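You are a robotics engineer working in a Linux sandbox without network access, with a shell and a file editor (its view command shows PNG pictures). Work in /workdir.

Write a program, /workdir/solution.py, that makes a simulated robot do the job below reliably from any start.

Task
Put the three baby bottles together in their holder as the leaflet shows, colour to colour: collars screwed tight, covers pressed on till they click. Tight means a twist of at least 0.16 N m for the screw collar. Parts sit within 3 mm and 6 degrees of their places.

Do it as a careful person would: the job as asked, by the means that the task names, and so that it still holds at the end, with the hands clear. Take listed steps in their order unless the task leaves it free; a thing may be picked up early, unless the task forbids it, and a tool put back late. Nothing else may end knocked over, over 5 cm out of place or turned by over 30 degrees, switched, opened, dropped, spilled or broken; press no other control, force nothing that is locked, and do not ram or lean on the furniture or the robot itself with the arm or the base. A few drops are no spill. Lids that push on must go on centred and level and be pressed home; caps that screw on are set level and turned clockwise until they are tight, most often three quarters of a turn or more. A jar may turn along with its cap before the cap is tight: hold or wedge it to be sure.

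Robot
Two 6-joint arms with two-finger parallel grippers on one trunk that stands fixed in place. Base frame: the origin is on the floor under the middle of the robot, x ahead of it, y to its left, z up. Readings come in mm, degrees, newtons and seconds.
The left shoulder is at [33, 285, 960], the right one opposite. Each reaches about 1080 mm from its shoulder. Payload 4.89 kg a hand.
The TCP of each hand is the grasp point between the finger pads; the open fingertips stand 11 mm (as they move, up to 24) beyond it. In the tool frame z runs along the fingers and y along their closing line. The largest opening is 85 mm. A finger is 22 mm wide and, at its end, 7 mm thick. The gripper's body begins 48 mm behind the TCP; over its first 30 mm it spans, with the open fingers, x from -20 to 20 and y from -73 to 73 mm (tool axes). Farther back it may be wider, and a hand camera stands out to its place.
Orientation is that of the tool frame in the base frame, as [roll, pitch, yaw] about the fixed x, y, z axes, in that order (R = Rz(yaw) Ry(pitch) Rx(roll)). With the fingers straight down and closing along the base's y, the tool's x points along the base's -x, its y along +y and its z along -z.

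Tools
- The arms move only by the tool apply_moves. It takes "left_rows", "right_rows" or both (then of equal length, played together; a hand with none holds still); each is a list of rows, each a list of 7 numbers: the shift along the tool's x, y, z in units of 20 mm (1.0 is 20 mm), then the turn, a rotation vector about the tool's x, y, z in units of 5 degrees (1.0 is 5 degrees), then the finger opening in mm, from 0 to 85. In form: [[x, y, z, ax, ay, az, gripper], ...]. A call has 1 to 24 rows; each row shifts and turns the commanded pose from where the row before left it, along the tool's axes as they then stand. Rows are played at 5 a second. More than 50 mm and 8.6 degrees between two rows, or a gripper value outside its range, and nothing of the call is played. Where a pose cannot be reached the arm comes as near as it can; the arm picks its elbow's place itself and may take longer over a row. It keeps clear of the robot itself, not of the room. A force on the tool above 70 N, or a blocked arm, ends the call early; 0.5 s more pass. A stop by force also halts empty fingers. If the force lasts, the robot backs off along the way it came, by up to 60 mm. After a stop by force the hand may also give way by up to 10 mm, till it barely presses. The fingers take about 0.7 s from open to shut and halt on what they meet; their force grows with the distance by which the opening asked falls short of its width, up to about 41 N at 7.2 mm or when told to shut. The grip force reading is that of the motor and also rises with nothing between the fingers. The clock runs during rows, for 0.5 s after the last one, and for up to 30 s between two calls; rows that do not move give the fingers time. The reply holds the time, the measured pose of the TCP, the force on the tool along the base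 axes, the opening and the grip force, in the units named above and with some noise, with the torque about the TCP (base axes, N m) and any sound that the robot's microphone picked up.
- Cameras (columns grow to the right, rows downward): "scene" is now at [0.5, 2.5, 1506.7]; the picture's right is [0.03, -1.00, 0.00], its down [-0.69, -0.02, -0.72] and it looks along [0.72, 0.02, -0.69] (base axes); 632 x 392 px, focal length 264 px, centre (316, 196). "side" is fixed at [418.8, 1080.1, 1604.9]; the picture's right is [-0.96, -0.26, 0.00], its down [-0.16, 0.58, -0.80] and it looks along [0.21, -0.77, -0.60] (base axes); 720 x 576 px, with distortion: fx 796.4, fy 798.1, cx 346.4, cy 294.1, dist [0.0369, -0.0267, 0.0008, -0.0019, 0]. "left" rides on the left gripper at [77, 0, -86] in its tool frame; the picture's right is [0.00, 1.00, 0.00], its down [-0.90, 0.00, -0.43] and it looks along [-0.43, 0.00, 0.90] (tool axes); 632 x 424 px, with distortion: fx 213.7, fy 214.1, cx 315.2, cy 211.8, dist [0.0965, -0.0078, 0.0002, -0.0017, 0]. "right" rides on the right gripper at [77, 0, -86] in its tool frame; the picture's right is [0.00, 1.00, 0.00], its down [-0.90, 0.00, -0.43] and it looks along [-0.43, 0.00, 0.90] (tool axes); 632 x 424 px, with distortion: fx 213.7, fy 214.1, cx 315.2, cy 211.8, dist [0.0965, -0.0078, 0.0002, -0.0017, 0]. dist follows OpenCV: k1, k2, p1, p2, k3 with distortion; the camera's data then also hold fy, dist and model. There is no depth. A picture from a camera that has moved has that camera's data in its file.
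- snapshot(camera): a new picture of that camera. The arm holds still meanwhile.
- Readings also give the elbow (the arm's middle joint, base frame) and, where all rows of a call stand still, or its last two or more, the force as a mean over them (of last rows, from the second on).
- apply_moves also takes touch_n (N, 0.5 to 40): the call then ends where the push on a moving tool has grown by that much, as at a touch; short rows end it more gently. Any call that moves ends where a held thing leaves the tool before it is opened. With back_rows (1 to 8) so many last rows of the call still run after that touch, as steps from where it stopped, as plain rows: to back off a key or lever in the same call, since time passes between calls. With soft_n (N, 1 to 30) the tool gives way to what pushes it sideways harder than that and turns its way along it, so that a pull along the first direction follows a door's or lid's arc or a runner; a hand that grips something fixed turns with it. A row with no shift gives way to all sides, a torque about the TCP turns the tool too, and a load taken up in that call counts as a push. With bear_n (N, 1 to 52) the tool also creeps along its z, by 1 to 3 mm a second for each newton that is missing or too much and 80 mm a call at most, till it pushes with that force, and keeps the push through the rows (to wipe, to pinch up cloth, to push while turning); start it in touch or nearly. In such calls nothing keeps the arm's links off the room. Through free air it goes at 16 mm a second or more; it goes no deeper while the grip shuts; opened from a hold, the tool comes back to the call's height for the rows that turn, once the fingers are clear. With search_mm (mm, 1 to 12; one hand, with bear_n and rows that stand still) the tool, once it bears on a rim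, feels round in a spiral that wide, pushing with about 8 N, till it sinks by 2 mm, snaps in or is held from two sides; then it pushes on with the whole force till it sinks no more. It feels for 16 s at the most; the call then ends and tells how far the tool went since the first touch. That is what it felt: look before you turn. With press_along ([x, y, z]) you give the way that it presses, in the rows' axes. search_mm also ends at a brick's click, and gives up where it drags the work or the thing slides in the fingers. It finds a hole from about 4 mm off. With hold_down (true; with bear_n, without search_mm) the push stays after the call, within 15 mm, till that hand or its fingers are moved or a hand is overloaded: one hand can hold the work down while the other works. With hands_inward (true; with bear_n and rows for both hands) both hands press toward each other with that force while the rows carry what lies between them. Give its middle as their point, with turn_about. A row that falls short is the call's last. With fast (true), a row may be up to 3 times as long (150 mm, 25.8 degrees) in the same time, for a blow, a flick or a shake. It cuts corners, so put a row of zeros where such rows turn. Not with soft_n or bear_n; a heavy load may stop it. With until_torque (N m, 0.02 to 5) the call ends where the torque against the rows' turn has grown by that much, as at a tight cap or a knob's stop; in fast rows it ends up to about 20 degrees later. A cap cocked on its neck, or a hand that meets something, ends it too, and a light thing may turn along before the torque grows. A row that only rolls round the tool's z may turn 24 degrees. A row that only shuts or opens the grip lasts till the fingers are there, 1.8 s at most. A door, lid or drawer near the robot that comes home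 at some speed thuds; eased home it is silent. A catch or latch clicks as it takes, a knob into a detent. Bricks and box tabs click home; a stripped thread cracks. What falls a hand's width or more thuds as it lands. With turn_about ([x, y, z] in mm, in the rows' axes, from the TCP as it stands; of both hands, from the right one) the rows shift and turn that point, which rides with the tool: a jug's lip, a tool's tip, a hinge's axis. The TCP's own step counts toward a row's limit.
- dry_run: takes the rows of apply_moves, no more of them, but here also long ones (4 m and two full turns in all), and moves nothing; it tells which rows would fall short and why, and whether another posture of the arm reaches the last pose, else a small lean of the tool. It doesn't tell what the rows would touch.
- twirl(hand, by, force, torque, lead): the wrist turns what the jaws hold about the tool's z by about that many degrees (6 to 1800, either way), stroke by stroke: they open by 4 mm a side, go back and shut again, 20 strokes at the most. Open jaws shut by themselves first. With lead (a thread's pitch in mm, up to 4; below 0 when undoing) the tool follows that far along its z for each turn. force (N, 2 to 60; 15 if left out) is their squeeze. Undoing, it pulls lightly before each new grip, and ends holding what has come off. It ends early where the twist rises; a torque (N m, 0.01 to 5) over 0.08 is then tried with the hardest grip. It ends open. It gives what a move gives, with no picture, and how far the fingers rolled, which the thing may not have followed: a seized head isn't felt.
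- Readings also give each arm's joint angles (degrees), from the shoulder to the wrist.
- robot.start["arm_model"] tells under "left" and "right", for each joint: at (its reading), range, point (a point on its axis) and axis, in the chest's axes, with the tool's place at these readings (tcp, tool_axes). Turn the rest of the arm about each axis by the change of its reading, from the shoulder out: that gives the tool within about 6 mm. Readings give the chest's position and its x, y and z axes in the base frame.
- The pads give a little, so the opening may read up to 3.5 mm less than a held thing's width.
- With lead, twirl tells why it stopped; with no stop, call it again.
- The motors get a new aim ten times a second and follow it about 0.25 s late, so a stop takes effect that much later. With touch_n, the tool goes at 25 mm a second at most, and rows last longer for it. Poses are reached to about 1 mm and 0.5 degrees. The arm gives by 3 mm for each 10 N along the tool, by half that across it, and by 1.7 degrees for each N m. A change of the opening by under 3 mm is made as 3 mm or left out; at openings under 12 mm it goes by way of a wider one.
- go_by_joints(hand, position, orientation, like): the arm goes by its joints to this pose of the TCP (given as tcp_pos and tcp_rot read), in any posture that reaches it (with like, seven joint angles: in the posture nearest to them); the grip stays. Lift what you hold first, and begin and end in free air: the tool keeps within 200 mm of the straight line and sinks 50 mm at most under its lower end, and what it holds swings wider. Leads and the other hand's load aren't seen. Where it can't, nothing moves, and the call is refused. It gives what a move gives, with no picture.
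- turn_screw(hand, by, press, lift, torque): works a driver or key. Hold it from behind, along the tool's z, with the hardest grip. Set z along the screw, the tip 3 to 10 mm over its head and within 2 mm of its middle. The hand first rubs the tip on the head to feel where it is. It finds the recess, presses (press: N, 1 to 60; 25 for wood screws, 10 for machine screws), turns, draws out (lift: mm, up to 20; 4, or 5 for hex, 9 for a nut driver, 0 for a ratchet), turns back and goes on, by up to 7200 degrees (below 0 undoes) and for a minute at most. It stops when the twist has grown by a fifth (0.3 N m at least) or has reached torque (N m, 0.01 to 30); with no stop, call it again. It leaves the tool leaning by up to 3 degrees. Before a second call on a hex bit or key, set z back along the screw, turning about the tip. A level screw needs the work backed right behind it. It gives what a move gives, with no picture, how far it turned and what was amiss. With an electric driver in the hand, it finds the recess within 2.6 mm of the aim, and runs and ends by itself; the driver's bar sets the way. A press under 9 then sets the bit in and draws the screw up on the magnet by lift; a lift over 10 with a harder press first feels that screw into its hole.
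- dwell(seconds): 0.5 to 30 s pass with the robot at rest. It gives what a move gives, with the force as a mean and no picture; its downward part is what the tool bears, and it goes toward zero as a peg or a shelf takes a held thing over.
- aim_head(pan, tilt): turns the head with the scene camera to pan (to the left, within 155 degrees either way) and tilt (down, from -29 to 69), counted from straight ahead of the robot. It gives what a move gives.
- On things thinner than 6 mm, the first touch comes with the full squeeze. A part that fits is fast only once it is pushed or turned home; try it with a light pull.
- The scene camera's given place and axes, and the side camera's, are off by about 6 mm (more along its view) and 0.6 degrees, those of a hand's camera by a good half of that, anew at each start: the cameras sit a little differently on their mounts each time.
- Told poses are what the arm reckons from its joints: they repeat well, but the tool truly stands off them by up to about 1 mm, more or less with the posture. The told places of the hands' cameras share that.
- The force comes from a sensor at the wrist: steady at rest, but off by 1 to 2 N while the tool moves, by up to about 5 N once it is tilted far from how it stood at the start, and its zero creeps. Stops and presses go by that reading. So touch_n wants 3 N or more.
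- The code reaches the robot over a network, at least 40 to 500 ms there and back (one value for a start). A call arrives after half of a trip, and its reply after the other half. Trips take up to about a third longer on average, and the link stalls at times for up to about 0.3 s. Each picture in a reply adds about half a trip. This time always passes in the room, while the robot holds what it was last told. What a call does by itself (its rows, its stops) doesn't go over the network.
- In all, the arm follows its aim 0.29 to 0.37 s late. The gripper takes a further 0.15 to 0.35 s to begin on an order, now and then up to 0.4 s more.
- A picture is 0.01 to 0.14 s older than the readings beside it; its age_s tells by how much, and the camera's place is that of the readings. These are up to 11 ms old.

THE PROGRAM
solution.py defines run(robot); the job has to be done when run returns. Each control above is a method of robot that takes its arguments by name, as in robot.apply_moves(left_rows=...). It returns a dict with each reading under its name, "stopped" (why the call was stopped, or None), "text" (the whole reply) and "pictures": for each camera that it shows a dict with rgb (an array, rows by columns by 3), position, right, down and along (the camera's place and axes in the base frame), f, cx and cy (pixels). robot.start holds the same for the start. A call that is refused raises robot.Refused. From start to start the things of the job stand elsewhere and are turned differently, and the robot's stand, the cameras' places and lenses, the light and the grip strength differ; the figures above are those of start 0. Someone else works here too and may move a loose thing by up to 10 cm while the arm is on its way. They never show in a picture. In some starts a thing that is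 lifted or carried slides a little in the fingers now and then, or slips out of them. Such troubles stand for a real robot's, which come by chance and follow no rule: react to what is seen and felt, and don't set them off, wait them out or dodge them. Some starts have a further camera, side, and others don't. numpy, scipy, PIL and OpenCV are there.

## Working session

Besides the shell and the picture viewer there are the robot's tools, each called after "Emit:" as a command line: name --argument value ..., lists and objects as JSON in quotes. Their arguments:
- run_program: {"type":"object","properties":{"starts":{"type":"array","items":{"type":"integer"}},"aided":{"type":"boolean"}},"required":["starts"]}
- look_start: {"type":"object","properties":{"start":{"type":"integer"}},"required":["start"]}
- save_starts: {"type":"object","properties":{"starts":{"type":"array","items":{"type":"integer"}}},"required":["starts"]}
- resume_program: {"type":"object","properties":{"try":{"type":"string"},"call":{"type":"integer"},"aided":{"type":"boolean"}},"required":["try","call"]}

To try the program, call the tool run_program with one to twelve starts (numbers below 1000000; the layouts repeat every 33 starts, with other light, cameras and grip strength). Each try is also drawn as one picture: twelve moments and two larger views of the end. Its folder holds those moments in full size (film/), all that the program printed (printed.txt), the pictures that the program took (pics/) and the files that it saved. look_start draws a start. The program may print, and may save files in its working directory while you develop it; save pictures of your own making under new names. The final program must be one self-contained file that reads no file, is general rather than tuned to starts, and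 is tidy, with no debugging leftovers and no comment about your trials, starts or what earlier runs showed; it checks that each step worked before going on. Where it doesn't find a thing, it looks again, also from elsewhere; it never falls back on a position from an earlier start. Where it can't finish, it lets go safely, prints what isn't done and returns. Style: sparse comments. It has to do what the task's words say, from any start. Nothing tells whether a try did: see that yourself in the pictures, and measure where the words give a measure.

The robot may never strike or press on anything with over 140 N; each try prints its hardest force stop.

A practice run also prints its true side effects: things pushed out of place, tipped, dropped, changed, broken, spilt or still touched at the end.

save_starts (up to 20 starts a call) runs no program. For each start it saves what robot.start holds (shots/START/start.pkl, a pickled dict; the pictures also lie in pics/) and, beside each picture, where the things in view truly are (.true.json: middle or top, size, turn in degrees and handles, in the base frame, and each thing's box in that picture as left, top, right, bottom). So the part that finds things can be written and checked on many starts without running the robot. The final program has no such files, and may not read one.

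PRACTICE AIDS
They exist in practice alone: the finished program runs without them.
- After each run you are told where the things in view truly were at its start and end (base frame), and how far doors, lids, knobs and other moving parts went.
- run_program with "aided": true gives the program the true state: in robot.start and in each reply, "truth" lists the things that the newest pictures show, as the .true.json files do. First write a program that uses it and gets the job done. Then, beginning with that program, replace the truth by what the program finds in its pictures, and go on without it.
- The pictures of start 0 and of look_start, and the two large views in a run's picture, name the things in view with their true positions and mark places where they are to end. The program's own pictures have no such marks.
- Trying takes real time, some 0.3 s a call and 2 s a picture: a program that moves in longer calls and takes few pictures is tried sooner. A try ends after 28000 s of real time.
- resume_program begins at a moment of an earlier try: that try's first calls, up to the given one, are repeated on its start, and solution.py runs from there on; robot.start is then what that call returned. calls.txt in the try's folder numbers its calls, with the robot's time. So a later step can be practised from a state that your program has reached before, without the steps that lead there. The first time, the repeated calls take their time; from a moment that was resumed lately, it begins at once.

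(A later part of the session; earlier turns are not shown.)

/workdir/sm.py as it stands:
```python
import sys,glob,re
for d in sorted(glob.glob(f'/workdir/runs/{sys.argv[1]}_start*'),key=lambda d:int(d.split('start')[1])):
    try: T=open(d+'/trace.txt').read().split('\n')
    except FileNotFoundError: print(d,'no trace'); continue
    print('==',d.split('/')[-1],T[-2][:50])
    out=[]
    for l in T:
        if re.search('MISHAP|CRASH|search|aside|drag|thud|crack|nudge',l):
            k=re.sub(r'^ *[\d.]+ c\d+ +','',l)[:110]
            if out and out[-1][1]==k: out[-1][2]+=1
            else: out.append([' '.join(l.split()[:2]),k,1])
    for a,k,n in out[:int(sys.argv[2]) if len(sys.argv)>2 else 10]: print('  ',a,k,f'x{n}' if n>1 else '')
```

Emit:
run_program --starts '[7,4,1,12,13,14]' --aided true

```text
start 7: the program ran to its end; ended at 1243 s after 587 calls; force stops 0; side effects: none; picture: runs/023_start7/film.png
truly, at the start (base frame, mm): bottle holder middle [805.0, 24.0, 755.0], turned -175.0 degrees; feeding bottle middle [882.0, 488.0, 799.0], turned -39.0 degrees; vent tube middle [983.0, -18.0, 772.0], turned -88.0 degrees; rubber teat middle [790.0, -131.0, 768.0], turned 93.0 degrees; feeding bottle middle [979.0, 199.0, 766.0], turned -152.0 degrees; vent tube middle [943.0, -314.0, 782.0], turned -93.0 degrees; rubber teat middle [853.0, -182.0, 768.0], turned -33.0 degrees; feeding bottle middle [760.0, 473.0, 799.0], turned 109.0 degrees; vent tube middle [877.0, -292.0, 761.0], turned 88.0 degrees; rubber teat middle [583.0, -202.0, 760.0], turned 40.0 degrees; screw collar middle [761.0, -385.0, 750.0], turned -100.0 degrees; teat cover middle [621.0, 281.0, 771.0], turned -139.0 degrees; screw collar middle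 [698.0, -113.0, 758.0], turned -156.0 degrees; teat cover middle [652.0, 427.0, 771.0], turned -147.0 degrees; screw collar middle [744.0, -229.0, 758.0], turned 140.0 degrees; teat cover middle [761.0, 326.0, 771.0], turned -174.0 degrees
truly, at the end (base frame, mm): bottle holder middle [774.0, 40.0, 755.0], turned -175.0 degrees; feeding bottle middle [861.0, 47.0, 803.0], turned -48.0 degrees; vent tube middle [690.0, 32.0, 828.0], turned -50.0 degrees; rubber teat middle [775.0, 39.0, 876.0], turned 105.0 degrees; feeding bottle middle [775.0, 39.0, 803.0], turned -109.0 degrees; vent tube middle [775.0, 39.0, 828.0], turned -70.0 degrees; rubber teat middle [860.0, 47.0, 876.0], turned -108.0 degrees; feeding bottle middle [689.0, 32.0, 803.0], turned 108.0 degrees; vent tube middle [860.0, 47.0, 828.0], turned -160.0 degrees; rubber teat middle [689.0, 32.0, 876.0], turned 84.0 degrees; screw collar middle [861.0, 47.0, 854.0], turned -147.0 degrees; teat cover middle [861.0, 47.0, 880.0], turned 131.0 degrees; screw collar middle [775.0, 40.0, 854.0], turned 50.0 degrees; teat cover middle [775.0, 40.0, 880.0], turned -162.0 degrees; screw collar middle [689.0, 32.0, 854.0], turned -42.0 degrees; teat cover middle [689.0, 32.0, 880.0], turned 155.0 degrees
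The three bottles are assembled.

start 4: the program ran to its end; ended at 990 s after 459 calls; force stops 0; side effects: none; picture: runs/023_start4/film.png
truly, at the start (base frame, mm): bottle holder middle [714.0, 30.0, 755.0], turned 180.0 degrees; feeding bottle middle [517.0, 380.0, 799.0], turned -57.0 degrees; vent tube middle [604.0, -170.0, 761.0], turned 108.0 degrees; rubber teat middle [702.0, -160.0, 768.0], turned 129.0 degrees; feeding bottle middle [712.0, 236.0, 799.0], turned 45.0 degrees; vent tube middle [636.0, -332.0, 761.0], turned 82.0 degrees; rubber teat middle [568.0, -266.0, 768.0], turned 153.0 degrees; feeding bottle middle [704.0, 355.0, 799.0], turned 60.0 degrees; vent tube middle [697.0, -277.0, 761.0], turned -18.0 degrees; rubber teat middle [848.0, -290.0, 764.0], turned -25.0 degrees; screw collar middle [494.0, -367.0, 755.0], turned -81.0 degrees; teat cover middle [564.0, 235.0, 771.0], turned -62.0 degrees; screw collar middle [514.0, -148.0, 758.0], turned -169.0 degrees; teat cover middle [795.0, 342.0, 771.0], turned 121.0 degrees; screw collar middle [840.0, -222.0, 755.0], turned 82.0 degrees; teat cover middle [624.0, 466.0, 768.0], turned 39.0 degrees
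truly, at the end (base frame, mm): bottle holder middle [715.0, 29.0, 755.0], turned -180.0 degrees; feeding bottle middle [801.0, 28.0, 803.0], turned -150.0 degrees; vent tube middle [715.0, 29.0, 828.0], turned 150.0 degrees; rubber teat middle [630.0, 28.0, 876.0], turned 127.0 degrees; feeding bottle middle [715.0, 29.0, 803.0], turned -21.0 degrees; vent tube middle [802.0, 28.0, 828.0], turned 119.0 degrees; rubber teat middle [801.0, 29.0, 876.0], turned -174.0 degrees; feeding bottle middle [629.0, 28.0, 803.0], turned 28.0 degrees; rubber teat middle [715.0, 28.0, 876.0], turned -4.0 degrees; screw collar middle [801.0, 28.0, 854.0], turned 143.0 degrees; teat cover middle [801.0, 28.0, 880.0], turned -46.0 degrees; screw collar middle [715.0, 29.0, 854.0], turned 50.0 degrees; teat cover middle [715.0, 29.0, 880.0], turned 75.0 degrees; screw collar middle [629.0, 28.0, 854.0], turned -101.0 degrees; teat cover middle [629.0, 28.0, 880.0], turned -20.0 degrees
The three bottles are assembled.

start 1: the program ran to its end; ended at 1062 s after 542 calls; force stops 0; side effects: none; picture: runs/023_start1/film.png
truly, at the start (base frame, mm): bottle holder middle [729.0, 101.0, 755.0], turned -76.0 degrees; feeding bottle middle [740.0, 400.0, 799.0], turned -89.0 degrees; vent tube middle [658.0, -81.0, 757.0], turned -13.0 degrees; rubber teat middle [569.0, -99.0, 768.0], turned 54.0 degrees; feeding bottle middle [769.0, 300.0, 799.0], turned -31.0 degrees; vent tube middle [834.0, -344.0, 782.0], turned 114.0 degrees; rubber teat middle [854.0, -192.0, 760.0], turned -163.0 degrees; feeding bottle middle [751.0, 503.0, 799.0], turned -3.0 degrees; vent tube middle [739.0, -209.0, 761.0], turned 161.0 degrees; rubber teat middle [658.0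, -262.0, 768.0], turned 21.0 degrees; screw collar middle [568.0, -385.0, 750.0], turned 111.0 degrees; teat cover middle [512.0, 252.0, 767.0], turned -146.0 degrees; screw collar middle [503.0, -105.0, 755.0], turned -90.0 degrees; teat cover middle [619.0, 387.0, 771.0], turned -153.0 degrees; screw collar middle [480.0, -304.0, 750.0], turned 97.0 degrees; teat cover middle [627.0, 495.0, 771.0], turned 118.0 degrees
truly, at the end (base frame, mm): bottle holder middle [731.0, 100.0, 755.0], turned -76.0 degrees; feeding bottle middle [712.0, 183.0, 803.0], turned -109.0 degrees; vent tube middle [732.0, 100.0, 828.0], turned 110.0 degrees; rubber teat middle [712.0, 183.0, 876.0], turned 37.0 degrees; feeding bottle middle [732.0, 100.0, 803.0], turned -51.0 degrees; vent tube middle [712.0, 183.0, 828.0], turned 75.0 degrees; rubber teat middle [752.0, 17.0, 876.0], turned 82.0 degrees; feeding bottle middle [752.0, 16.0, 803.0], turned -29.0 degrees; vent tube middle [752.0, 17.0, 828.0], turned 152.0 degrees; rubber teat middle [732.0, 100.0, 876.0], turned 29.0 degrees; screw collar middle [712.0, 183.0, 854.0], turned 31.0 degrees; teat cover middle [712.0, 183.0, 880.0], turned -118.0 degrees; screw collar middle [732.0, 100.0, 854.0], turned 11.0 degrees; teat cover middle [732.0, 100.0, 880.0], turned 147.0 degrees; screw collar middle [752.0, 16.0, 854.0], turned -67.0 degrees; teat cover middle [752.0, 16.0, 880.0], turned 27.0 degrees
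Note: the vent slipped out of the fingers.
Note: the teat slipped out of the fingers.
The three bottles are assembled.

start 12: the program ran to its end; ended at 1097 s after 463 calls; force stops 0; side effects: none; picture: runs/023_start12/film.png
truly, at the start (base frame, mm): bottle holder middle [728.0, 114.0, 755.0], turned -6.0 degrees; feeding bottle middle [668.0, 453.0, 799.0], turned 76.0 degrees; vent tube middle [840.0, -80.0, 782.0], turned 175.0 degrees; rubber teat middle [682.0, -126.0, 768.0], turned -25.0 degrees; feeding bottle middle [559.0, 196.0, 766.0], turned -21.0 degrees; vent tube middle [596.0, -294.0, 761.0], turned -178.0 degrees; rubber teat middle [657.0, -323.0, 768.0], turned -75.0 degrees; feeding bottle middle [803.0, 595.0, 766.0], turned -179.0 degrees; vent tube middle [761.0, -212.0, 794.0], turned -24.0 degrees; rubber teat middle [810.0, -283.0, 768.0], turned -118.0 degrees; screw collar middle [512.0, -311.0, 758.0], turned -21.0 degrees; teat cover middle [541.0, 285.0, 771.0], turned 37.0 degrees; screw collar middle [502.0, -89.0, 754.0], turned -158.0 degrees; teat cover middle [624.0, 324.0, 771.0], turned 86.0 degrees; screw collar middle [507.0, -217.0, 758.0], turned 84.0 degrees; teat cover middle [556.0, 482.0, 771.0], turned 141.0 degrees
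truly, at the end (base frame, mm): bottle holder middle [730.0, 115.0, 755.0], turned -5.0 degrees; feeding bottle middle [645.0, 123.0, 803.0], turned 73.0 degrees; vent tube middle [730.0, 114.0, 828.0], turned -163.0 degrees; rubber teat middle [816.0, 108.0, 876.0], turned -86.0 degrees; feeding bottle middle [730.0, 115.0, 803.0], turned 20.0 degrees; vent tube middle [816.0, 107.0, 828.0], turned 59.0 degrees; rubber teat middle [730.0, 115.0, 876.0], turned -101.0 degrees; feeding bottle middle [816.0, 108.0, 803.0], turned -75.0 degrees; vent tube middle [645.0, 123.0, 828.0], turned -20.0 degrees; rubber teat middle [645.0, 122.0, 876.0], turned -114.0 degrees; screw collar middle [645.0, 123.0, 854.0], turned -114.0 degrees; teat cover middle [645.0, 123.0, 880.0], turned 4.0 degrees; screw collar middle [730.0, 115.0, 854.0], turned 25.0 degrees; teat cover middle [730.0, 115.0, 880.0], turned 86.0 degrees; screw collar middle [816.0, 108.0, 854.0], turned -94.0 degrees; teat cover middle [816.0, 108.0, 880.0], turned 52.0 degrees
Note: the bottle slipped out of the fingers.
The three bottles are assembled.

start 13: the program ran to its end; ended at 976 s after 463 calls; force stops 0; side effects: none; picture: runs/023_start13/film.png
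truly, at the start (base frame, mm): bottle holder middle [760.0, 55.0, 755.0], turned 30.0 degrees; feeding bottle middle [639.0, 457.0, 799.0], turned 174.0 degrees; vent tube middle [780.0, -179.0, 761.0], turned 131.0 degrees; rubber teat middle [689.0, -128.0, 765.0], turned 99.0 degrees; feeding bottle middle [841.0, 527.0, 766.0], turned -175.0 degrees; vent tube middle [887.0, -251.0, 782.0], turned 40.0 degrees; rubber teat middle [541.0, -397.0, 764.0], turned 110.0 degrees; feeding bottle middle [771.0, 450.0, 799.0], turned -2.0 degrees; vent tube middle [789.0, -285.0, 761.0], turned -160.0 degrees; rubber teat middle [534.0, -236.0, 764.0], turned 54.0 degrees; screw collar middle [689.0, -198.0, 758.0], turned 87.0 degrees; teat cover middle [582.0, 216.0, 771.0], turned 22.0 degrees; screw collar middle [593.0, -134.0, 756.0], turned -76.0 degrees; teat cover middle [845.0, 337.0, 771.0], turned 43.0 degrees; screw collar middle [628.0, -342.0, 758.0], turned 61.0 degrees; teat cover middle [713.0, 350.0, 771.0], turned -39.0 degrees
truly, at the end (base frame, mm): bottle holder middle [762.0, 54.0, 755.0], turned 30.0 degrees; feeding bottle middle [688.0, 11.0, 803.0], turned 74.0 degrees; vent tube middle [837.0, 96.0, 828.0], turned 105.0 degrees; rubber teat middle [762.0, 53.0, 876.0], turned 100.0 degrees; feeding bottle middle [762.0, 53.0, 803.0], turned 61.0 degrees; vent tube middle [688.0, 10.0, 828.0], turned 49.0 degrees; rubber teat middle [687.0, 10.0, 876.0], turned 107.0 degrees; feeding bottle middle [837.0, 96.0, 803.0], turned -50.0 degrees; vent tube middle [762.0, 54.0, 828.0], turned 79.0 degrees; rubber teat middle [837.0, 96.0, 876.0], turned 112.0 degrees; screw collar middle [688.0, 11.0, 854.0], turned -114.0 degrees; teat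 cover middle [688.0, 11.0, 880.0], turned -8.0 degrees; screw collar middle [762.0, 53.0, 854.0], turned 98.0 degrees; teat cover middle [762.0, 53.0, 880.0], turned 28.0 degrees; screw collar middle [837.0, 96.0, 854.0], turned 165.0 degrees; teat cover middle [837.0, 96.0, 880.0], turned -24.0 degrees
The three bottles are assembled.

start 14: the program ran to its end; ended at 951 s after 432 calls; force stops 0; side effects: none; picture: runs/023_start14/film.png
truly, at the start (base frame, mm): bottle holder middle [701.0, 30.0, 755.0], turned -159.0 degrees; feeding bottle middle [779.0, 368.0, 799.0], turned 130.0 degrees; vent tube middle [732.0, -161.0, 760.0], turned -48.0 degrees; rubber teat middle [658.0, -141.0, 768.0], turned 170.0 degrees; feeding bottle middle [870.0, 377.0, 799.0], turned -65.0 degrees; vent tube middle [663.0, -385.0, 756.0], turned 17.0 degrees; rubber teat middle [688.0, -252.0, 768.0], turned -173.0 degrees; feeding bottle middle [571.0, 315.0, 799.0], turned -70.0 degrees; vent tube middle [826.0, -410.0, 782.0], turned 65.0 degrees; rubber teat middle [756.0, -346.0, 768.0], turned 20.0 degrees; screw collar middle [547.0, -377.0, 756.0], turned -136.0 degrees; teat cover middle [555.0, 192.0, 767.0], turned 16.0 degrees; screw collar middle [567.0, -182.0, 758.0], turned 167.0 degrees; teat cover middle [805.0, 458.0, 771.0], turned 74.0 degrees; screw collar middle [586.0, -276.0, 758.0], turned -176.0 degrees; teat cover middle [784.0, 281.0, 771.0], turned -46.0 degrees
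truly, at the end (base frame, mm): bottle holder middle [701.0, 31.0, 755.0], turned -158.0 degrees; feeding bottle middle [782.0, 63.0, 803.0], turned 94.0 degrees; vent tube middle [623.0, -1.0, 828.0], turned -131.0 degrees; rubber teat middle [702.0, 31.0, 876.0], turned 169.0 degrees; feeding bottle middle [702.0, 31.0, 803.0], turned -94.0 degrees; vent tube middle [782.0, 64.0, 828.0], turned 139.0 degrees; rubber teat middle [782.0, 63.0, 876.0], turned -115.0 degrees; feeding bottle middle [622.0, -1.0, 803.0], turned -139.0 degrees; vent tube middle [702.0, 31.0, 828.0], turned 37.0 degrees; rubber teat middle [622.0, 0.0, 876.0], turned 58.0 degrees; screw collar middle [782.0, 63.0, 854.0], turned 71.0 degrees; teat cover middle [782.0, 63.0, 880.0], turned 65.0 degrees; screw collar middle [702.0, 31.0, 854.0], turned -72.0 degrees; teat cover middle [702.0, 31.0, 880.0], turned 43.0 degrees; screw collar middle [622.0, -1.0, 854.0], turned -18.0 degrees; teat cover middle [622.0, -1.0, 880.0], turned -76.0 degrees
The three bottles are assembled.
```

```bash
cd /workdir && python sm.py 023_start4 | head -30; grep -n "vent" runs/023_start4/trace.txt | cut -c1-170 | tail -30; cat parts/pz_dev.py
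```

```text
40: 202.0 c90 plan aside <blue vent [ 696.9 -277.7  761.1] t77 s0.77> right -75 1.47 0.57 <blue vent [ 604.  -474.   753.7] t77 s0.00>
41: 228.4 c94    p25 target blue vent s0.79/116 d [-0.2  0.   0.1] a0.9 err [-0.1 -0.6  0.6] tilt 78/77
44: 248.4 c104    p26 hold blue vent s0.89/56 d [-0.5 -0.1 -0.4] a0.4 err [-0.2 -0.3  1.1] tilt 76/76
46: 276.7 c118 search 1 [<blue vent [ 604.  -475.2  753.4] t77 s0.75>]
48: 276.7 c118 plan <blue vent [ 604.  -475.2  753.4] t77 s0.75> right -15 8.39 1.23 
49: 287.4 c122    p31 target blue vent s0.87/110 d [ 1.3  0.1 -0.1] a0.5 err [ 1.4 -0.1  0. ] tilt 77/77
52: 305.5 c130    p32 hold blue vent s0.71/108 d [ 0.1 -0.1  0.4] a1.0 err [-0.9  0.1  0.7] tilt 1/1
56: 319.6 c137    p33 placed blue vent s0.82/68 d [ 0.9 -0.4  0.1] a1.3 err [-0.2  0.6  0.1] tilt 1/0
57: 319.6 c137    p33 holder blue vent s0.54/158 d [ 0.7 -0.2 -0.2] a0.0 err [-0.1  0.3 -0.2] tilt 0/0
59: 319.6 c137 plan <blue vent [ 636.4 -332.7  761.6] t76 s0.77> right -60 1.28 8.48 
60: 326.0 c140    p34 target blue vent s0.81/129 d [ 0.2  0.3 -0.2] a0.7 err [ 0.5 -0.3  0.7] tilt 77/77
63: 345.9 c150    p35 hold blue vent s0.83/162 d [-0.6 -0.3  0.5] a2.2 err [-1.4 -2.5  0.8] tilt 2/4
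67: 362.5 c158    p36 placed blue vent s0.90/46 d [ 0.7 -0.5  0.4] a0.7 err [ 0.9 -0.5  0.4] tilt 1/0
68: 362.5 c158    p36 holder blue vent s0.64/116 d [ 0.5 -0.2  0. ] a0.0 err [ 0.5 -0.3  0. ] tilt 0/0
70: 362.5 c158 plan <blue vent [ 604.5 -170.9  761.5] t76 s0.79> right -45 5.85 4.00 
71: 368.2 c161    p37 target blue vent s0.90/122 d [ 0.6 -0.  -0.1] a0.2 err [ 1.  -0.9  0.4] tilt 77/77
74: 387.9 c171    p38 hold blue vent s0.65/150 d [-0.6 -0.2  1.2] a0.6 err [-0.3 -0.5 -0.3] tilt 1/1
78: 404.8 c179    p39 placed blue vent s0.84/48 d [-0.5 -0.8  0.4] a0.7 err [ 0.1 -0.9  0.4] tilt 1/0
79: 404.8 c179    p39 holder blue vent s0.51/120 d [-0.1 -0.5 -0. ] a0.0 err [ 0.2 -0.4 -0. ] tilt 0/0
81: 422.1 c187    p43 placed blue vent s0.81/188 d [-0.1  0.2  0.9] a1.1 err [ 1.1 -0.3  0.9] tilt 1/0
82: 422.1 c187    p43 placed blue vent s0.80/198 d [ 0.  -0.4  0.6] a0.5 err [-0.5 -0.2  0.6] tilt 1/0
83: 422.1 c187    p43 placed blue vent s0.82/198 d [0.8 0.  0.6] a1.2 err [-0.3 -0.1  0.7] tilt 1/0
90: 445.3 c199    p45 holder blue vent s0.51/146 d [ 0.3 -0.1  0.1] a0.0 err [-0.1 -0.1  0.1] tilt 0/0
94: 463.4 c209    p46 holder blue vent s0.29/125 d [-0.1  0.2  0.1] a0.0 err [0.8 0.1 0.2] tilt 0/0
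103: 485.0 c221    p48 holder blue vent s0.54/149 d [0.5 0.2 0.1] a0.0 err [ 0.3 -0.1  0.1] tilt 0/0
107: 503.0 c231    p49 holder blue vent s0.35/124 d [-0.5  0.3  0. ] a0.0 err [-0.2  0.2  0.2] tilt 0/0
116: 526.6 c243    p51 holder blue vent s0.54/154 d [-1.   0.4  0.4] a0.0 err [ 0.5 -0.5  0.6] tilt 0/0
120: 545.0 c253    p52 holder blue vent s0.32/126 d [-0.4 -0.1  0.1] a0.0 err [0.  0.5 0.7] tilt 0/0


import re, pickle, time, traceback
np.set_printoptions(precision=1, suppress=True, linewidth=250)
KINDS = {'feeding bottle': 'bottle', 'vent tube': 'vent', 'rubber teat': 'teat', 'screw collar': 'collar', 'teat cover': 'cover', 'bottle holder': 'ring'}


class DBG:
    log, pics, truth, t, job, lines = [], [], None, 0, None, []

    @classmethod
    def begin(cls, job):
        cls.job, cls.t0 = job, time.time()

    @classmethod
    def say(cls, *a):
        cls.lines.append(f'{cls.t:6.1f} c{cls.calls} ' + ' '.join(cls.text(x) for x in a))
    calls = -2

    @classmethod
    def text(cls, x):
        if isinstance(x, Thing):
            return f'<{x.colour} {x.kind} {x.middle} t{x.tilt:.0f} s{x.score:.2f}>'
        if isinstance(x, (list, tuple)):
            return '[' + ' '.join(cls.text(y) for y in x) + ']'
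        if isinstance(x, (float, np.floating)) or isinstance(x, np.ndarray) and x.ndim == 0:
            return f'{float(x):.2f}'
        if isinstance(x, np.ndarray) and abs(x).max() < 1.5:
            return np.array2string(x, precision=2)
        return re.sub(r'stopped in row (\d+) \(\w+ hand\):', r'stop\1', str(x)).replace('the force on the tool changed by as much', 'touch')[:170 if isinstance(x, str) and 'force on the tool changed' not in x else 60 if not isinstance(x, str) else 12]

    @classmethod
    def reply(cls, arm, r):
        cls.t = r['time_s']
        cls.calls += 1
        extra = [l[:260] for l in r['text'].split('\n') if not l.startswith(('time_s', 'left_', 'right_', 'chest', 'head')) and l.strip() and 'joints allow' not in l]
        cls.log.append(('reply', cls.t, arm.hand, arm.place, arm.axes, arm.width, arm.force, arm.moment, extra))
        if cls.job and any('force on the tool changed' not in l for l in extra):
            cls.say('   TEXT', *extra)

    @classmethod
    def picture(cls, arm, r):
        cls.calls += 1
        p = dict(r['pictures'][arm.hand])
        p['rgb'] = cv2.imencode('.png', p['rgb'])[1]
        cls.truth = r.get('truth')
        p.update(hand=arm.hand, tcp=arm.place, axes=arm.axes, width=float(arm.width), truth=cls.truth, mount=arm.camera.mount, gain=arm.camera.gain, t=cls.t)
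        cls.pics.append(p)

    @classmethod
    def note(cls, tag, job, *a):
        cls.say(tag, *a)
        if job.scene and tag in ('survey', 'plan', 'plan aside', 'search'):
            cls.log.append(('scene', cls.t, tag, len(cls.pics), [(t.kind, t.colour, t.foot.copy(), t.axis.copy()) for t in job.scene.built + job.scene.loose]))

    @classmethod
    def fitted(cls, tag, view, before, after, axes=None, group=None):
        d = after.heart - before.heart
        if axes is not None:
            d = d @ axes
        true = [t for t in cls.truth or [] if KINDS.get(t['name']) == after.kind and after.kind != 'ring']
        err = ''
        if true:
            t = min(true, key=lambda t: norm(after.middle - t['centre']))
            err = f"err {after.middle - t['centre']} tilt {after.tilt:.0f}/{t['tilt']}"
        cls.log.append(('fit', cls.t, tag, len(cls.pics) - 1, [(t.kind, t.colour, t.foot.copy(), t.axis.copy()) for t in group or [after]],
                        (before.foot.copy(), before.axis.copy()), after.score, after.seen, err))
        if tag != 'review' or after.seen > 30 and after.score < 0.6 * SURE[after.kind]:
            cls.say(f'   p{len(cls.pics) - 1}', tag, after.colour, after.kind, f's{after.score:.2f}/{after.seen:.0f}', 'd', np.round(d, 1), f'a{angle_between(before.axis, after.axis):.1f}', err)

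    points, start = {}, None

    @classmethod
    def checkpoint(cls, job, busy):
        if not busy:
            return
        flat = lambda ts: [(t.kind, t.colour, t.foot.copy(), t.axis.copy()) for t in ts]
        if 'table' not in cls.points:
            cls.points['table'] = {k: (flat(v) if k == 'pegs' else np.float32(v) if isinstance(v, np.ndarray) else v) for k, v in vars(job.scene.table).items()}
        cls.points[cls.calls] = dict(stacks={c: flat(s) for c, s in job.scene.stacks.items()}, loose=flat(job.scene.loose),
                                     cams=[(a.camera.mount, a.camera.gain, a.opening) for a in job.arms], fastened=[(t.kind, t.colour) for t in job.fastened])
        cls.say('CHECKPOINT')

    @classmethod
    def resume(cls, job):
        if cls.start is None:
            return False
        saved = pickle.load(open(cls.start[0] + '/points.pkl', 'rb'))
        p = saved[cls.start[1]]
        cls.calls = cls.start[1]
        table = Table.__new__(Table)
        table.__dict__.update(saved['table'])
        table.pegs = [Thing(*t) for t in table.pegs]
        job.scene = Scene(table, [Thing(*t) for t in p['loose']])
        job.scene.stacks = {c: [Thing(*t) for t in s] for c, s in p['stacks'].items()}
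        for a, c in zip(job.arms, p['cams']):
            a.camera.mount, a.camera.gain, a.opening = c
        job.fastened = {t for t in job.scene.built if (t.kind, t.colour) in p.get('fastened', [])}
        return True

    @classmethod
    def end(cls):
        import gzip
        pickle.dump(cls.points, open('points.pkl', 'wb'))
        cls.say('END real', time.time() - cls.t0, 'cpu', time.process_time())
        open('trace.txt', 'w').write('\n'.join(cls.lines) + '\n')
        pickle.dump((cls.log, cls.pics), open('log.pkl', 'wb'))


_run = run


def run(robot):
    if DBG.start is not None:
        Job.survey = lambda job: DBG.resume(job)
    try:
        _run(robot)
    except Exception:
        DBG.say('CRASH'); DBG.lines += traceback.format_exc().split('\n')
        raise
    finally:
        DBG.end()
```

View /workdir/runs/023_start4/film.png

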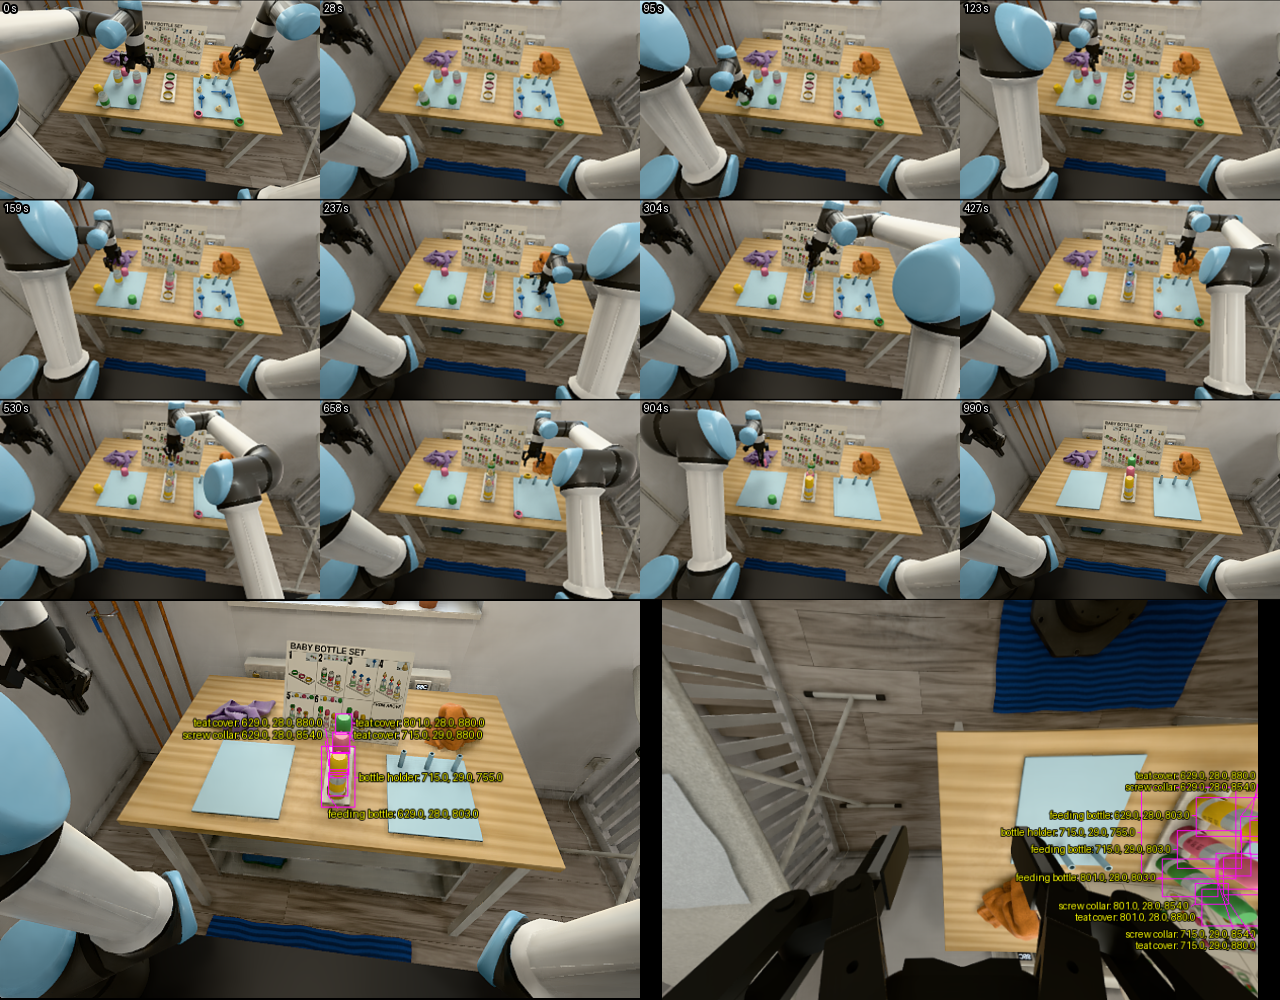

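Emit:
run_program --starts '[15,16,17,18,19,36]' --aided true

```text
start 15: the program ran to its end; ended at 1065 s after 481 calls; force stops 0; side effects: none; picture: runs/024_start15/film.png
truly, at the start (base frame, mm): bottle holder middle [710.0, 47.0, 755.0], turned -69.0 degrees; feeding bottle middle [885.0, 279.0, 799.0], turned 18.0 degrees; vent tube middle [851.0, -141.0, 757.0], turned -49.0 degrees; rubber teat middle [768.0, -132.0, 766.0], turned 14.0 degrees; feeding bottle middle [629.0, 247.0, 799.0], turned 126.0 degrees; vent tube middle [653.0, -366.0, 761.0], turned 164.0 degrees; rubber teat middle [904.0, -215.0, 768.0], turned -100.0 degrees; feeding bottle middle [833.0, 535.0, 766.0], turned 1.0 degrees; vent tube middle [842.0, -382.0, 756.0], turned 8.0 degrees; rubber teat middle [726.0, -202.0, 768.0], turned -166.0 degrees; screw collar middle [934.0, -374.0, 756.0], turned 115.0 degrees; teat cover middle [590.0, 363.0, 767.0], turned 137.0 degrees; screw collar middle [602.0, -154.0, 755.0], turned 97.0 degrees; teat cover middle [769.0, 342.0, 771.0], turned -46.0 degrees; screw collar middle [582.0, -364.0, 754.0], turned -142.0 degrees; teat cover middle [688.0, 386.0, 771.0], turned 103.0 degrees
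truly, at the end (base frame, mm): bottle holder middle [708.0, 48.0, 755.0], turned -70.0 degrees; feeding bottle middle [679.0, 130.0, 803.0], turned -43.0 degrees; vent tube middle [709.0, 48.0, 828.0], turned 109.0 degrees; rubber teat middle [708.0, 48.0, 876.0], turned -14.0 degrees; feeding bottle middle [708.0, 48.0, 803.0], turned 82.0 degrees; vent tube middle [737.0, -33.0, 828.0], turned 73.0 degrees; rubber teat middle [737.0, -33.0, 876.0], turned -130.0 degrees; feeding bottle middle [738.0, -33.0, 803.0], turned -165.0 degrees; vent tube middle [679.0, 129.0, 828.0], turned 160.0 degrees; rubber teat middle [679.0, 129.0, 876.0], turned -164.0 degrees; screw collar middle [679.0, 130.0, 854.0], turned -16.0 degrees; teat cover middle [679.0, 130.0, 880.0], turned 105.0 degrees; screw collar middle [708.0, 48.0, 854.0], turned -43.0 degrees; teat cover middle [708.0, 48.0, 880.0], turned -91.0 degrees; screw collar middle [738.0, -33.0, 854.0], turned 48.0 degrees; teat cover middle [738.0, -33.0, 880.0], turned 27.0 degrees
Note: the vent slipped out of the fingers.
Note: the collar slipped out of the fingers.
The three bottles are assembled.

start 16: the program ran to its end; ended at 937 s after 436 calls; force stops 0; side effects: none; picture: runs/024_start16/film.png
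truly, at the start (base frame, mm): bottle holder middle [697.0, 37.0, 755.0], turned 7.0 degrees; feeding bottle middle [673.0, 248.0, 799.0], turned 177.0 degrees; vent tube middle [734.0, -233.0, 761.0], turned 164.0 degrees; rubber teat middle [634.0, -195.0, 768.0], turned 21.0 degrees; feeding bottle middle [508.0, 240.0, 799.0], turned 162.0 degrees; vent tube middle [841.0, -320.0, 782.0], turned -20.0 degrees; rubber teat middle [732.0, -321.0, 768.0], turned 53.0 degrees; feeding bottle middle [761.0, 380.0, 799.0], turned -36.0 degrees; vent tube middle [807.0, -268.0, 756.0], turned 105.0 degrees; rubber teat middle [846.0, -396.0, 764.0], turned -67.0 degrees; screw collar middle [580.0, -435.0, 758.0], turned 30.0 degrees; teat cover middle [562.0, 148.0, 771.0], turned 168.0 degrees; screw collar middle [560.0, -202.0, 758.0], turned -23.0 degrees; teat cover middle [658.0, 408.0, 769.0], turned 54.0 degrees; screw collar middle [763.0, -470.0, 754.0], turned -175.0 degrees; teat cover middle [751.0, 273.0, 771.0], turned -25.0 degrees
truly, at the end (base frame, mm): bottle holder middle [697.0, 36.0, 755.0], turned 7.0 degrees; feeding bottle middle [612.0, 26.0, 803.0], turned 168.0 degrees; vent tube middle [698.0, 35.0, 828.0], turned 97.0 degrees; rubber teat middle [612.0, 27.0, 876.0], turned 9.0 degrees; feeding bottle middle [698.0, 36.0, 803.0], turned 123.0 degrees; vent tube middle [783.0, 46.0, 828.0], turned -69.0 degrees; rubber teat middle [783.0, 45.0, 876.0], turned -8.0 degrees; feeding bottle middle [783.0, 46.0, 803.0], turned -141.0 degrees; vent tube middle [612.0, 26.0, 828.0], turned -95.0 degrees; rubber teat middle [697.0, 35.0, 876.0], turned -67.0 degrees; screw collar middle [612.0, 26.0, 854.0], turned -88.0 degrees; teat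 cover middle [612.0, 26.0, 880.0], turned 166.0 degrees; screw collar middle [698.0, 36.0, 854.0], turned -155.0 degrees; teat cover middle [698.0, 36.0, 880.0], turned 23.0 degrees; screw collar middle [783.0, 46.0, 854.0], turned -73.0 degrees; teat cover middle [783.0, 46.0, 880.0], turned -41.0 degrees
The three bottles are assembled.

start 17: the program ran to its end; ended at 952 s after 483 calls; force stops 0; side effects: none; picture: runs/024_start17/film.png
truly, at the start (base frame, mm): bottle holder middle [756.0, 119.0, 755.0], turned 36.0 degrees; feeding bottle middle [804.0, 488.0, 799.0], turned -82.0 degrees; vent tube middle [812.0, -16.0, 756.0], turned 25.0 degrees; rubber teat middle [579.0, -45.0, 768.0], turned -139.0 degrees; feeding bottle middle [660.0, 268.0, 766.0], turned 166.0 degrees; vent tube middle [902.0, -223.0, 782.0], turned 90.0 degrees; rubber teat middle [802.0, -192.0, 768.0], turned 57.0 degrees; feeding bottle middle [694.0, 478.0, 799.0], turned 8.0 degrees; vent tube middle [622.0, -114.0, 761.0], turned -4.0 degrees; rubber teat middle [534.0, -296.0, 760.0], turned 131.0 degrees; screw collar middle [592.0, -197.0, 758.0], turned -75.0 degrees; teat cover middle [855.0, 294.0, 767.0], turned -179.0 degrees; screw collar middle [891.0, -67.0, 755.0], turned -149.0 degrees; teat cover middle [590.0, 489.0, 771.0], turned -4.0 degrees; screw collar middle [712.0, -317.0, 755.0], turned -72.0 degrees; teat cover middle [704.0, 565.0, 771.0], turned -11.0 degrees
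truly, at the end (base frame, mm): bottle holder middle [758.0, 118.0, 755.0], turned 36.0 degrees; feeding bottle middle [689.0, 67.0, 803.0], turned -94.0 degrees; vent tube middle [689.0, 67.0, 828.0], turned -1.0 degrees; rubber teat middle [689.0, 67.0, 876.0], turned -173.0 degrees; feeding bottle middle [759.0, 117.0, 803.0], turned -173.0 degrees; vent tube middle [828.0, 169.0, 828.0], turned 97.0 degrees; rubber teat middle [828.0, 168.0, 876.0], turned 40.0 degrees; feeding bottle middle [828.0, 168.0, 803.0], turned -15.0 degrees; vent tube middle [759.0, 117.0, 828.0], turned 63.0 degrees; screw collar middle [689.0, 67.0, 854.0], turned 152.0 degrees; teat cover middle [689.0, 67.0, 880.0], turned 142.0 degrees; screw collar middle [759.0, 117.0, 854.0], turned 42.0 degrees; teat cover middle [759.0, 117.0, 880.0], turned -64.0 degrees; screw collar middle [828.0, 168.0, 854.0], turned -146.0 degrees; teat cover middle [828.0, 168.0, 880.0], turned -71.0 degrees
Note: a cover has been moved.
The three bottles are assembled.

start 18: the program ran to its end; ended at 1256 s after 530 calls; force stops 0; side effects: none; picture: runs/024_start18/film.png
truly, at the start (base frame, mm): bottle holder middle [816.0, 91.0, 755.0], turned -14.0 degrees; feeding bottle middle [816.0, 426.0, 799.0], turned -55.0 degrees; vent tube middle [838.0, -61.0, 756.0], turned -141.0 degrees; rubber teat middle [739.0, -82.0, 768.0], turned -101.0 degrees; feeding bottle middle [922.0, 280.0, 799.0], turned 0.0 degrees; vent tube middle [911.0, -258.0, 782.0], turned -79.0 degrees; rubber teat middle [843.0, -237.0, 768.0], turned -119.0 degrees; feeding bottle middle [899.0, 575.0, 766.0], turned -4.0 degrees; vent tube middle [908.0, -168.0, 782.0], turned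 34.0 degrees; rubber teat middle [666.0, -379.0, 760.0], turned -64.0 degrees; screw collar middle [738.0, -202.0, 758.0], turned -78.0 degrees; teat cover middle [665.0, 299.0, 771.0], turned 107.0 degrees; screw collar middle [632.0, -78.0, 758.0], turned -47.0 degrees; teat cover middle [638.0, 380.0, 771.0], turned 64.0 degrees; screw collar middle [810.0, -369.0, 750.0], turned 96.0 degrees; teat cover middle [740.0, 522.0, 768.0], turned -32.0 degrees
truly, at the end (base frame, mm): bottle holder middle [794.0, 104.0, 755.0], turned -15.0 degrees; feeding bottle middle [712.0, 125.0, 803.0], turned -101.0 degrees; vent tube middle [879.0, 81.0, 828.0], turned 145.0 degrees; rubber teat middle [795.0, 103.0, 876.0], turned -87.0 degrees; feeding bottle middle [795.0, 103.0, 803.0], turned -45.0 degrees; vent tube middle [711.0, 125.0, 828.0], turned -72.0 degrees; rubber teat middle [878.0, 81.0, 876.0], turned 170.0 degrees; feeding bottle middle [878.0, 82.0, 803.0], turned 36.0 degrees; vent tube middle [795.0, 102.0, 828.0], turned 67.0 degrees; rubber teat middle [712.0, 125.0, 876.0], turned 24.0 degrees; screw collar middle [712.0, 125.0, 854.0], turned 161.0 degrees; teat cover middle [712.0, 125.0, 880.0], turned 107.0 degrees; screw collar middle [795.0, 103.0, 854.0], turned 162.0 degrees; teat cover middle [795.0, 103.0, 880.0], turned 49.0 degrees; screw collar middle [878.0, 82.0, 854.0], turned -62.0 degrees; teat cover middle [878.0, 82.0, 880.0], turned -124.0 degrees
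The three bottles are assembled.

start 19: the program ran to its end; ended at 1028 s after 460 calls; force stops 0; side effects: none; picture: runs/024_start19/film.png
truly, at the start (base frame, mm): bottle holder middle [634.0, 2.0, 755.0], turned 34.0 degrees; feeding bottle middle [516.0, 326.0, 799.0], turned -162.0 degrees; vent tube middle [807.0, -136.0, 782.0], turned -42.0 degrees; rubber teat middle [737.0, -153.0, 768.0], turned 14.0 degrees; feeding bottle middle [780.0, 259.0, 799.0], turned 173.0 degrees; vent tube middle [829.0, -284.0, 757.0], turned -88.0 degrees; rubber teat middle [721.0, -283.0, 768.0], turned 101.0 degrees; feeding bottle middle [699.0, 437.0, 799.0], turned -13.0 degrees; vent tube middle [643.0, -421.0, 782.0], turned 20.0 degrees; rubber teat middle [614.0, -316.0, 768.0], turned 37.0 degrees; screw collar middle [504.0, -423.0, 754.0], turned -7.0 degrees; teat cover middle [617.0, 214.0, 771.0], turned -67.0 degrees; screw collar middle [660.0, -156.0, 758.0], turned 60.0 degrees; teat cover middle [662.0, 332.0, 771.0], turned 83.0 degrees; screw collar middle [508.0, -313.0, 758.0], turned 71.0 degrees; teat cover middle [794.0, 411.0, 771.0], turned -120.0 degrees
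truly, at the end (base frame, mm): bottle holder middle [635.0, 3.0, 755.0], turned 34.0 degrees; feeding bottle middle [564.0, -45.0, 803.0], turned 108.0 degrees; vent tube middle [635.0, 3.0, 828.0], turned -22.0 degrees; rubber teat middle [636.0, 4.0, 876.0], turned 26.0 degrees; feeding bottle middle [636.0, 3.0, 803.0], turned 123.0 degrees; vent tube middle [564.0, -45.0, 828.0], turned -77.0 degrees; rubber teat middle [708.0, 51.0, 876.0], turned 121.0 degrees; feeding bottle middle [707.0, 51.0, 803.0], turned -38.0 degrees; vent tube middle [708.0, 51.0, 828.0], turned 11.0 degrees; rubber teat middle [564.0, -45.0, 876.0], turned 16.0 degrees; screw collar middle [564.0, -45.0, 854.0], turned -108.0 degrees; teat cover middle [564.0, -45.0, 880.0], turned -66.0 degrees; screw collar middle [636.0, 3.0, 854.0], turned -121.0 degrees; teat cover middle [636.0, 3.0, 880.0], turned 82.0 degrees; screw collar middle [707.0, 51.0, 854.0], turned -107.0 degrees; teat cover middle [707.0, 51.0, 880.0], turned -165.0 degrees
The three bottles are assembled.

start 36: the program ran to its end; ended at 930 s after 438 calls; force stops 0; side effects: none; picture: runs/024_start36/film.png
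truly, at the start (base frame, mm): bottle holder middle [690.0, 77.0, 755.0], turned 157.0 degrees; feeding bottle middle [771.0, 446.0, 799.0], turned -116.0 degrees; vent tube middle [789.0, -87.0, 757.0], turned 50.0 degrees; rubber teat middle [662.0, -101.0, 768.0], turned -17.0 degrees; feeding bottle middle [736.0, 293.0, 799.0], turned 88.0 degrees; vent tube middle [485.0, -198.0, 782.0], turned 19.0 degrees; rubber teat middle [823.0, -380.0, 760.0], turned -89.0 degrees; feeding bottle middle [640.0, 508.0, 799.0], turned -86.0 degrees; vent tube middle [841.0, -223.0, 782.0], turned -18.0 degrees; rubber teat middle [738.0, -234.0, 768.0], turned 73.0 degrees; screw collar middle [839.0, -311.0, 755.0], turned -2.0 degrees; teat cover middle [637.0, 288.0, 771.0], turned 106.0 degrees; screw collar middle [553.0, -106.0, 758.0], turned 154.0 degrees; teat cover middle [540.0, 398.0, 771.0], turned -89.0 degrees; screw collar middle [576.0, -380.0, 750.0], turned -15.0 degrees; teat cover middle [572.0, 515.0, 771.0], turned 86.0 degrees
truly, at the end (base frame, mm): bottle holder middle [689.0, 79.0, 755.0], turned 157.0 degrees; feeding bottle middle [769.0, 46.0, 803.0], turned 179.0 degrees; vent tube middle [770.0, 47.0, 828.0], turned 85.0 degrees; rubber teat middle [690.0, 79.0, 876.0], turned -43.0 degrees; feeding bottle middle [690.0, 79.0, 803.0], turned 26.0 degrees; vent tube middle [611.0, 113.0, 828.0], turned -9.0 degrees; rubber teat middle [770.0, 47.0, 876.0], turned -109.0 degrees; feeding bottle middle [611.0, 112.0, 803.0], turned -152.0 degrees; vent tube middle [691.0, 80.0, 828.0], turned -34.0 degrees; rubber teat middle [611.0, 113.0, 876.0], turned 117.0 degrees; screw collar middle [769.0, 46.0, 854.0], turned 176.0 degrees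; teat cover middle [769.0, 46.0, 880.0], turned 47.0 degrees; screw collar middle [690.0, 79.0, 854.0], turned -74.0 degrees; teat cover middle [690.0, 79.0, 880.0], turned -149.0 degrees; screw collar middle [611.0, 112.0, 854.0], turned -107.0 degrees; teat cover middle [611.0, 112.0, 880.0], turned 86.0 degrees
The three bottles are assembled.
```

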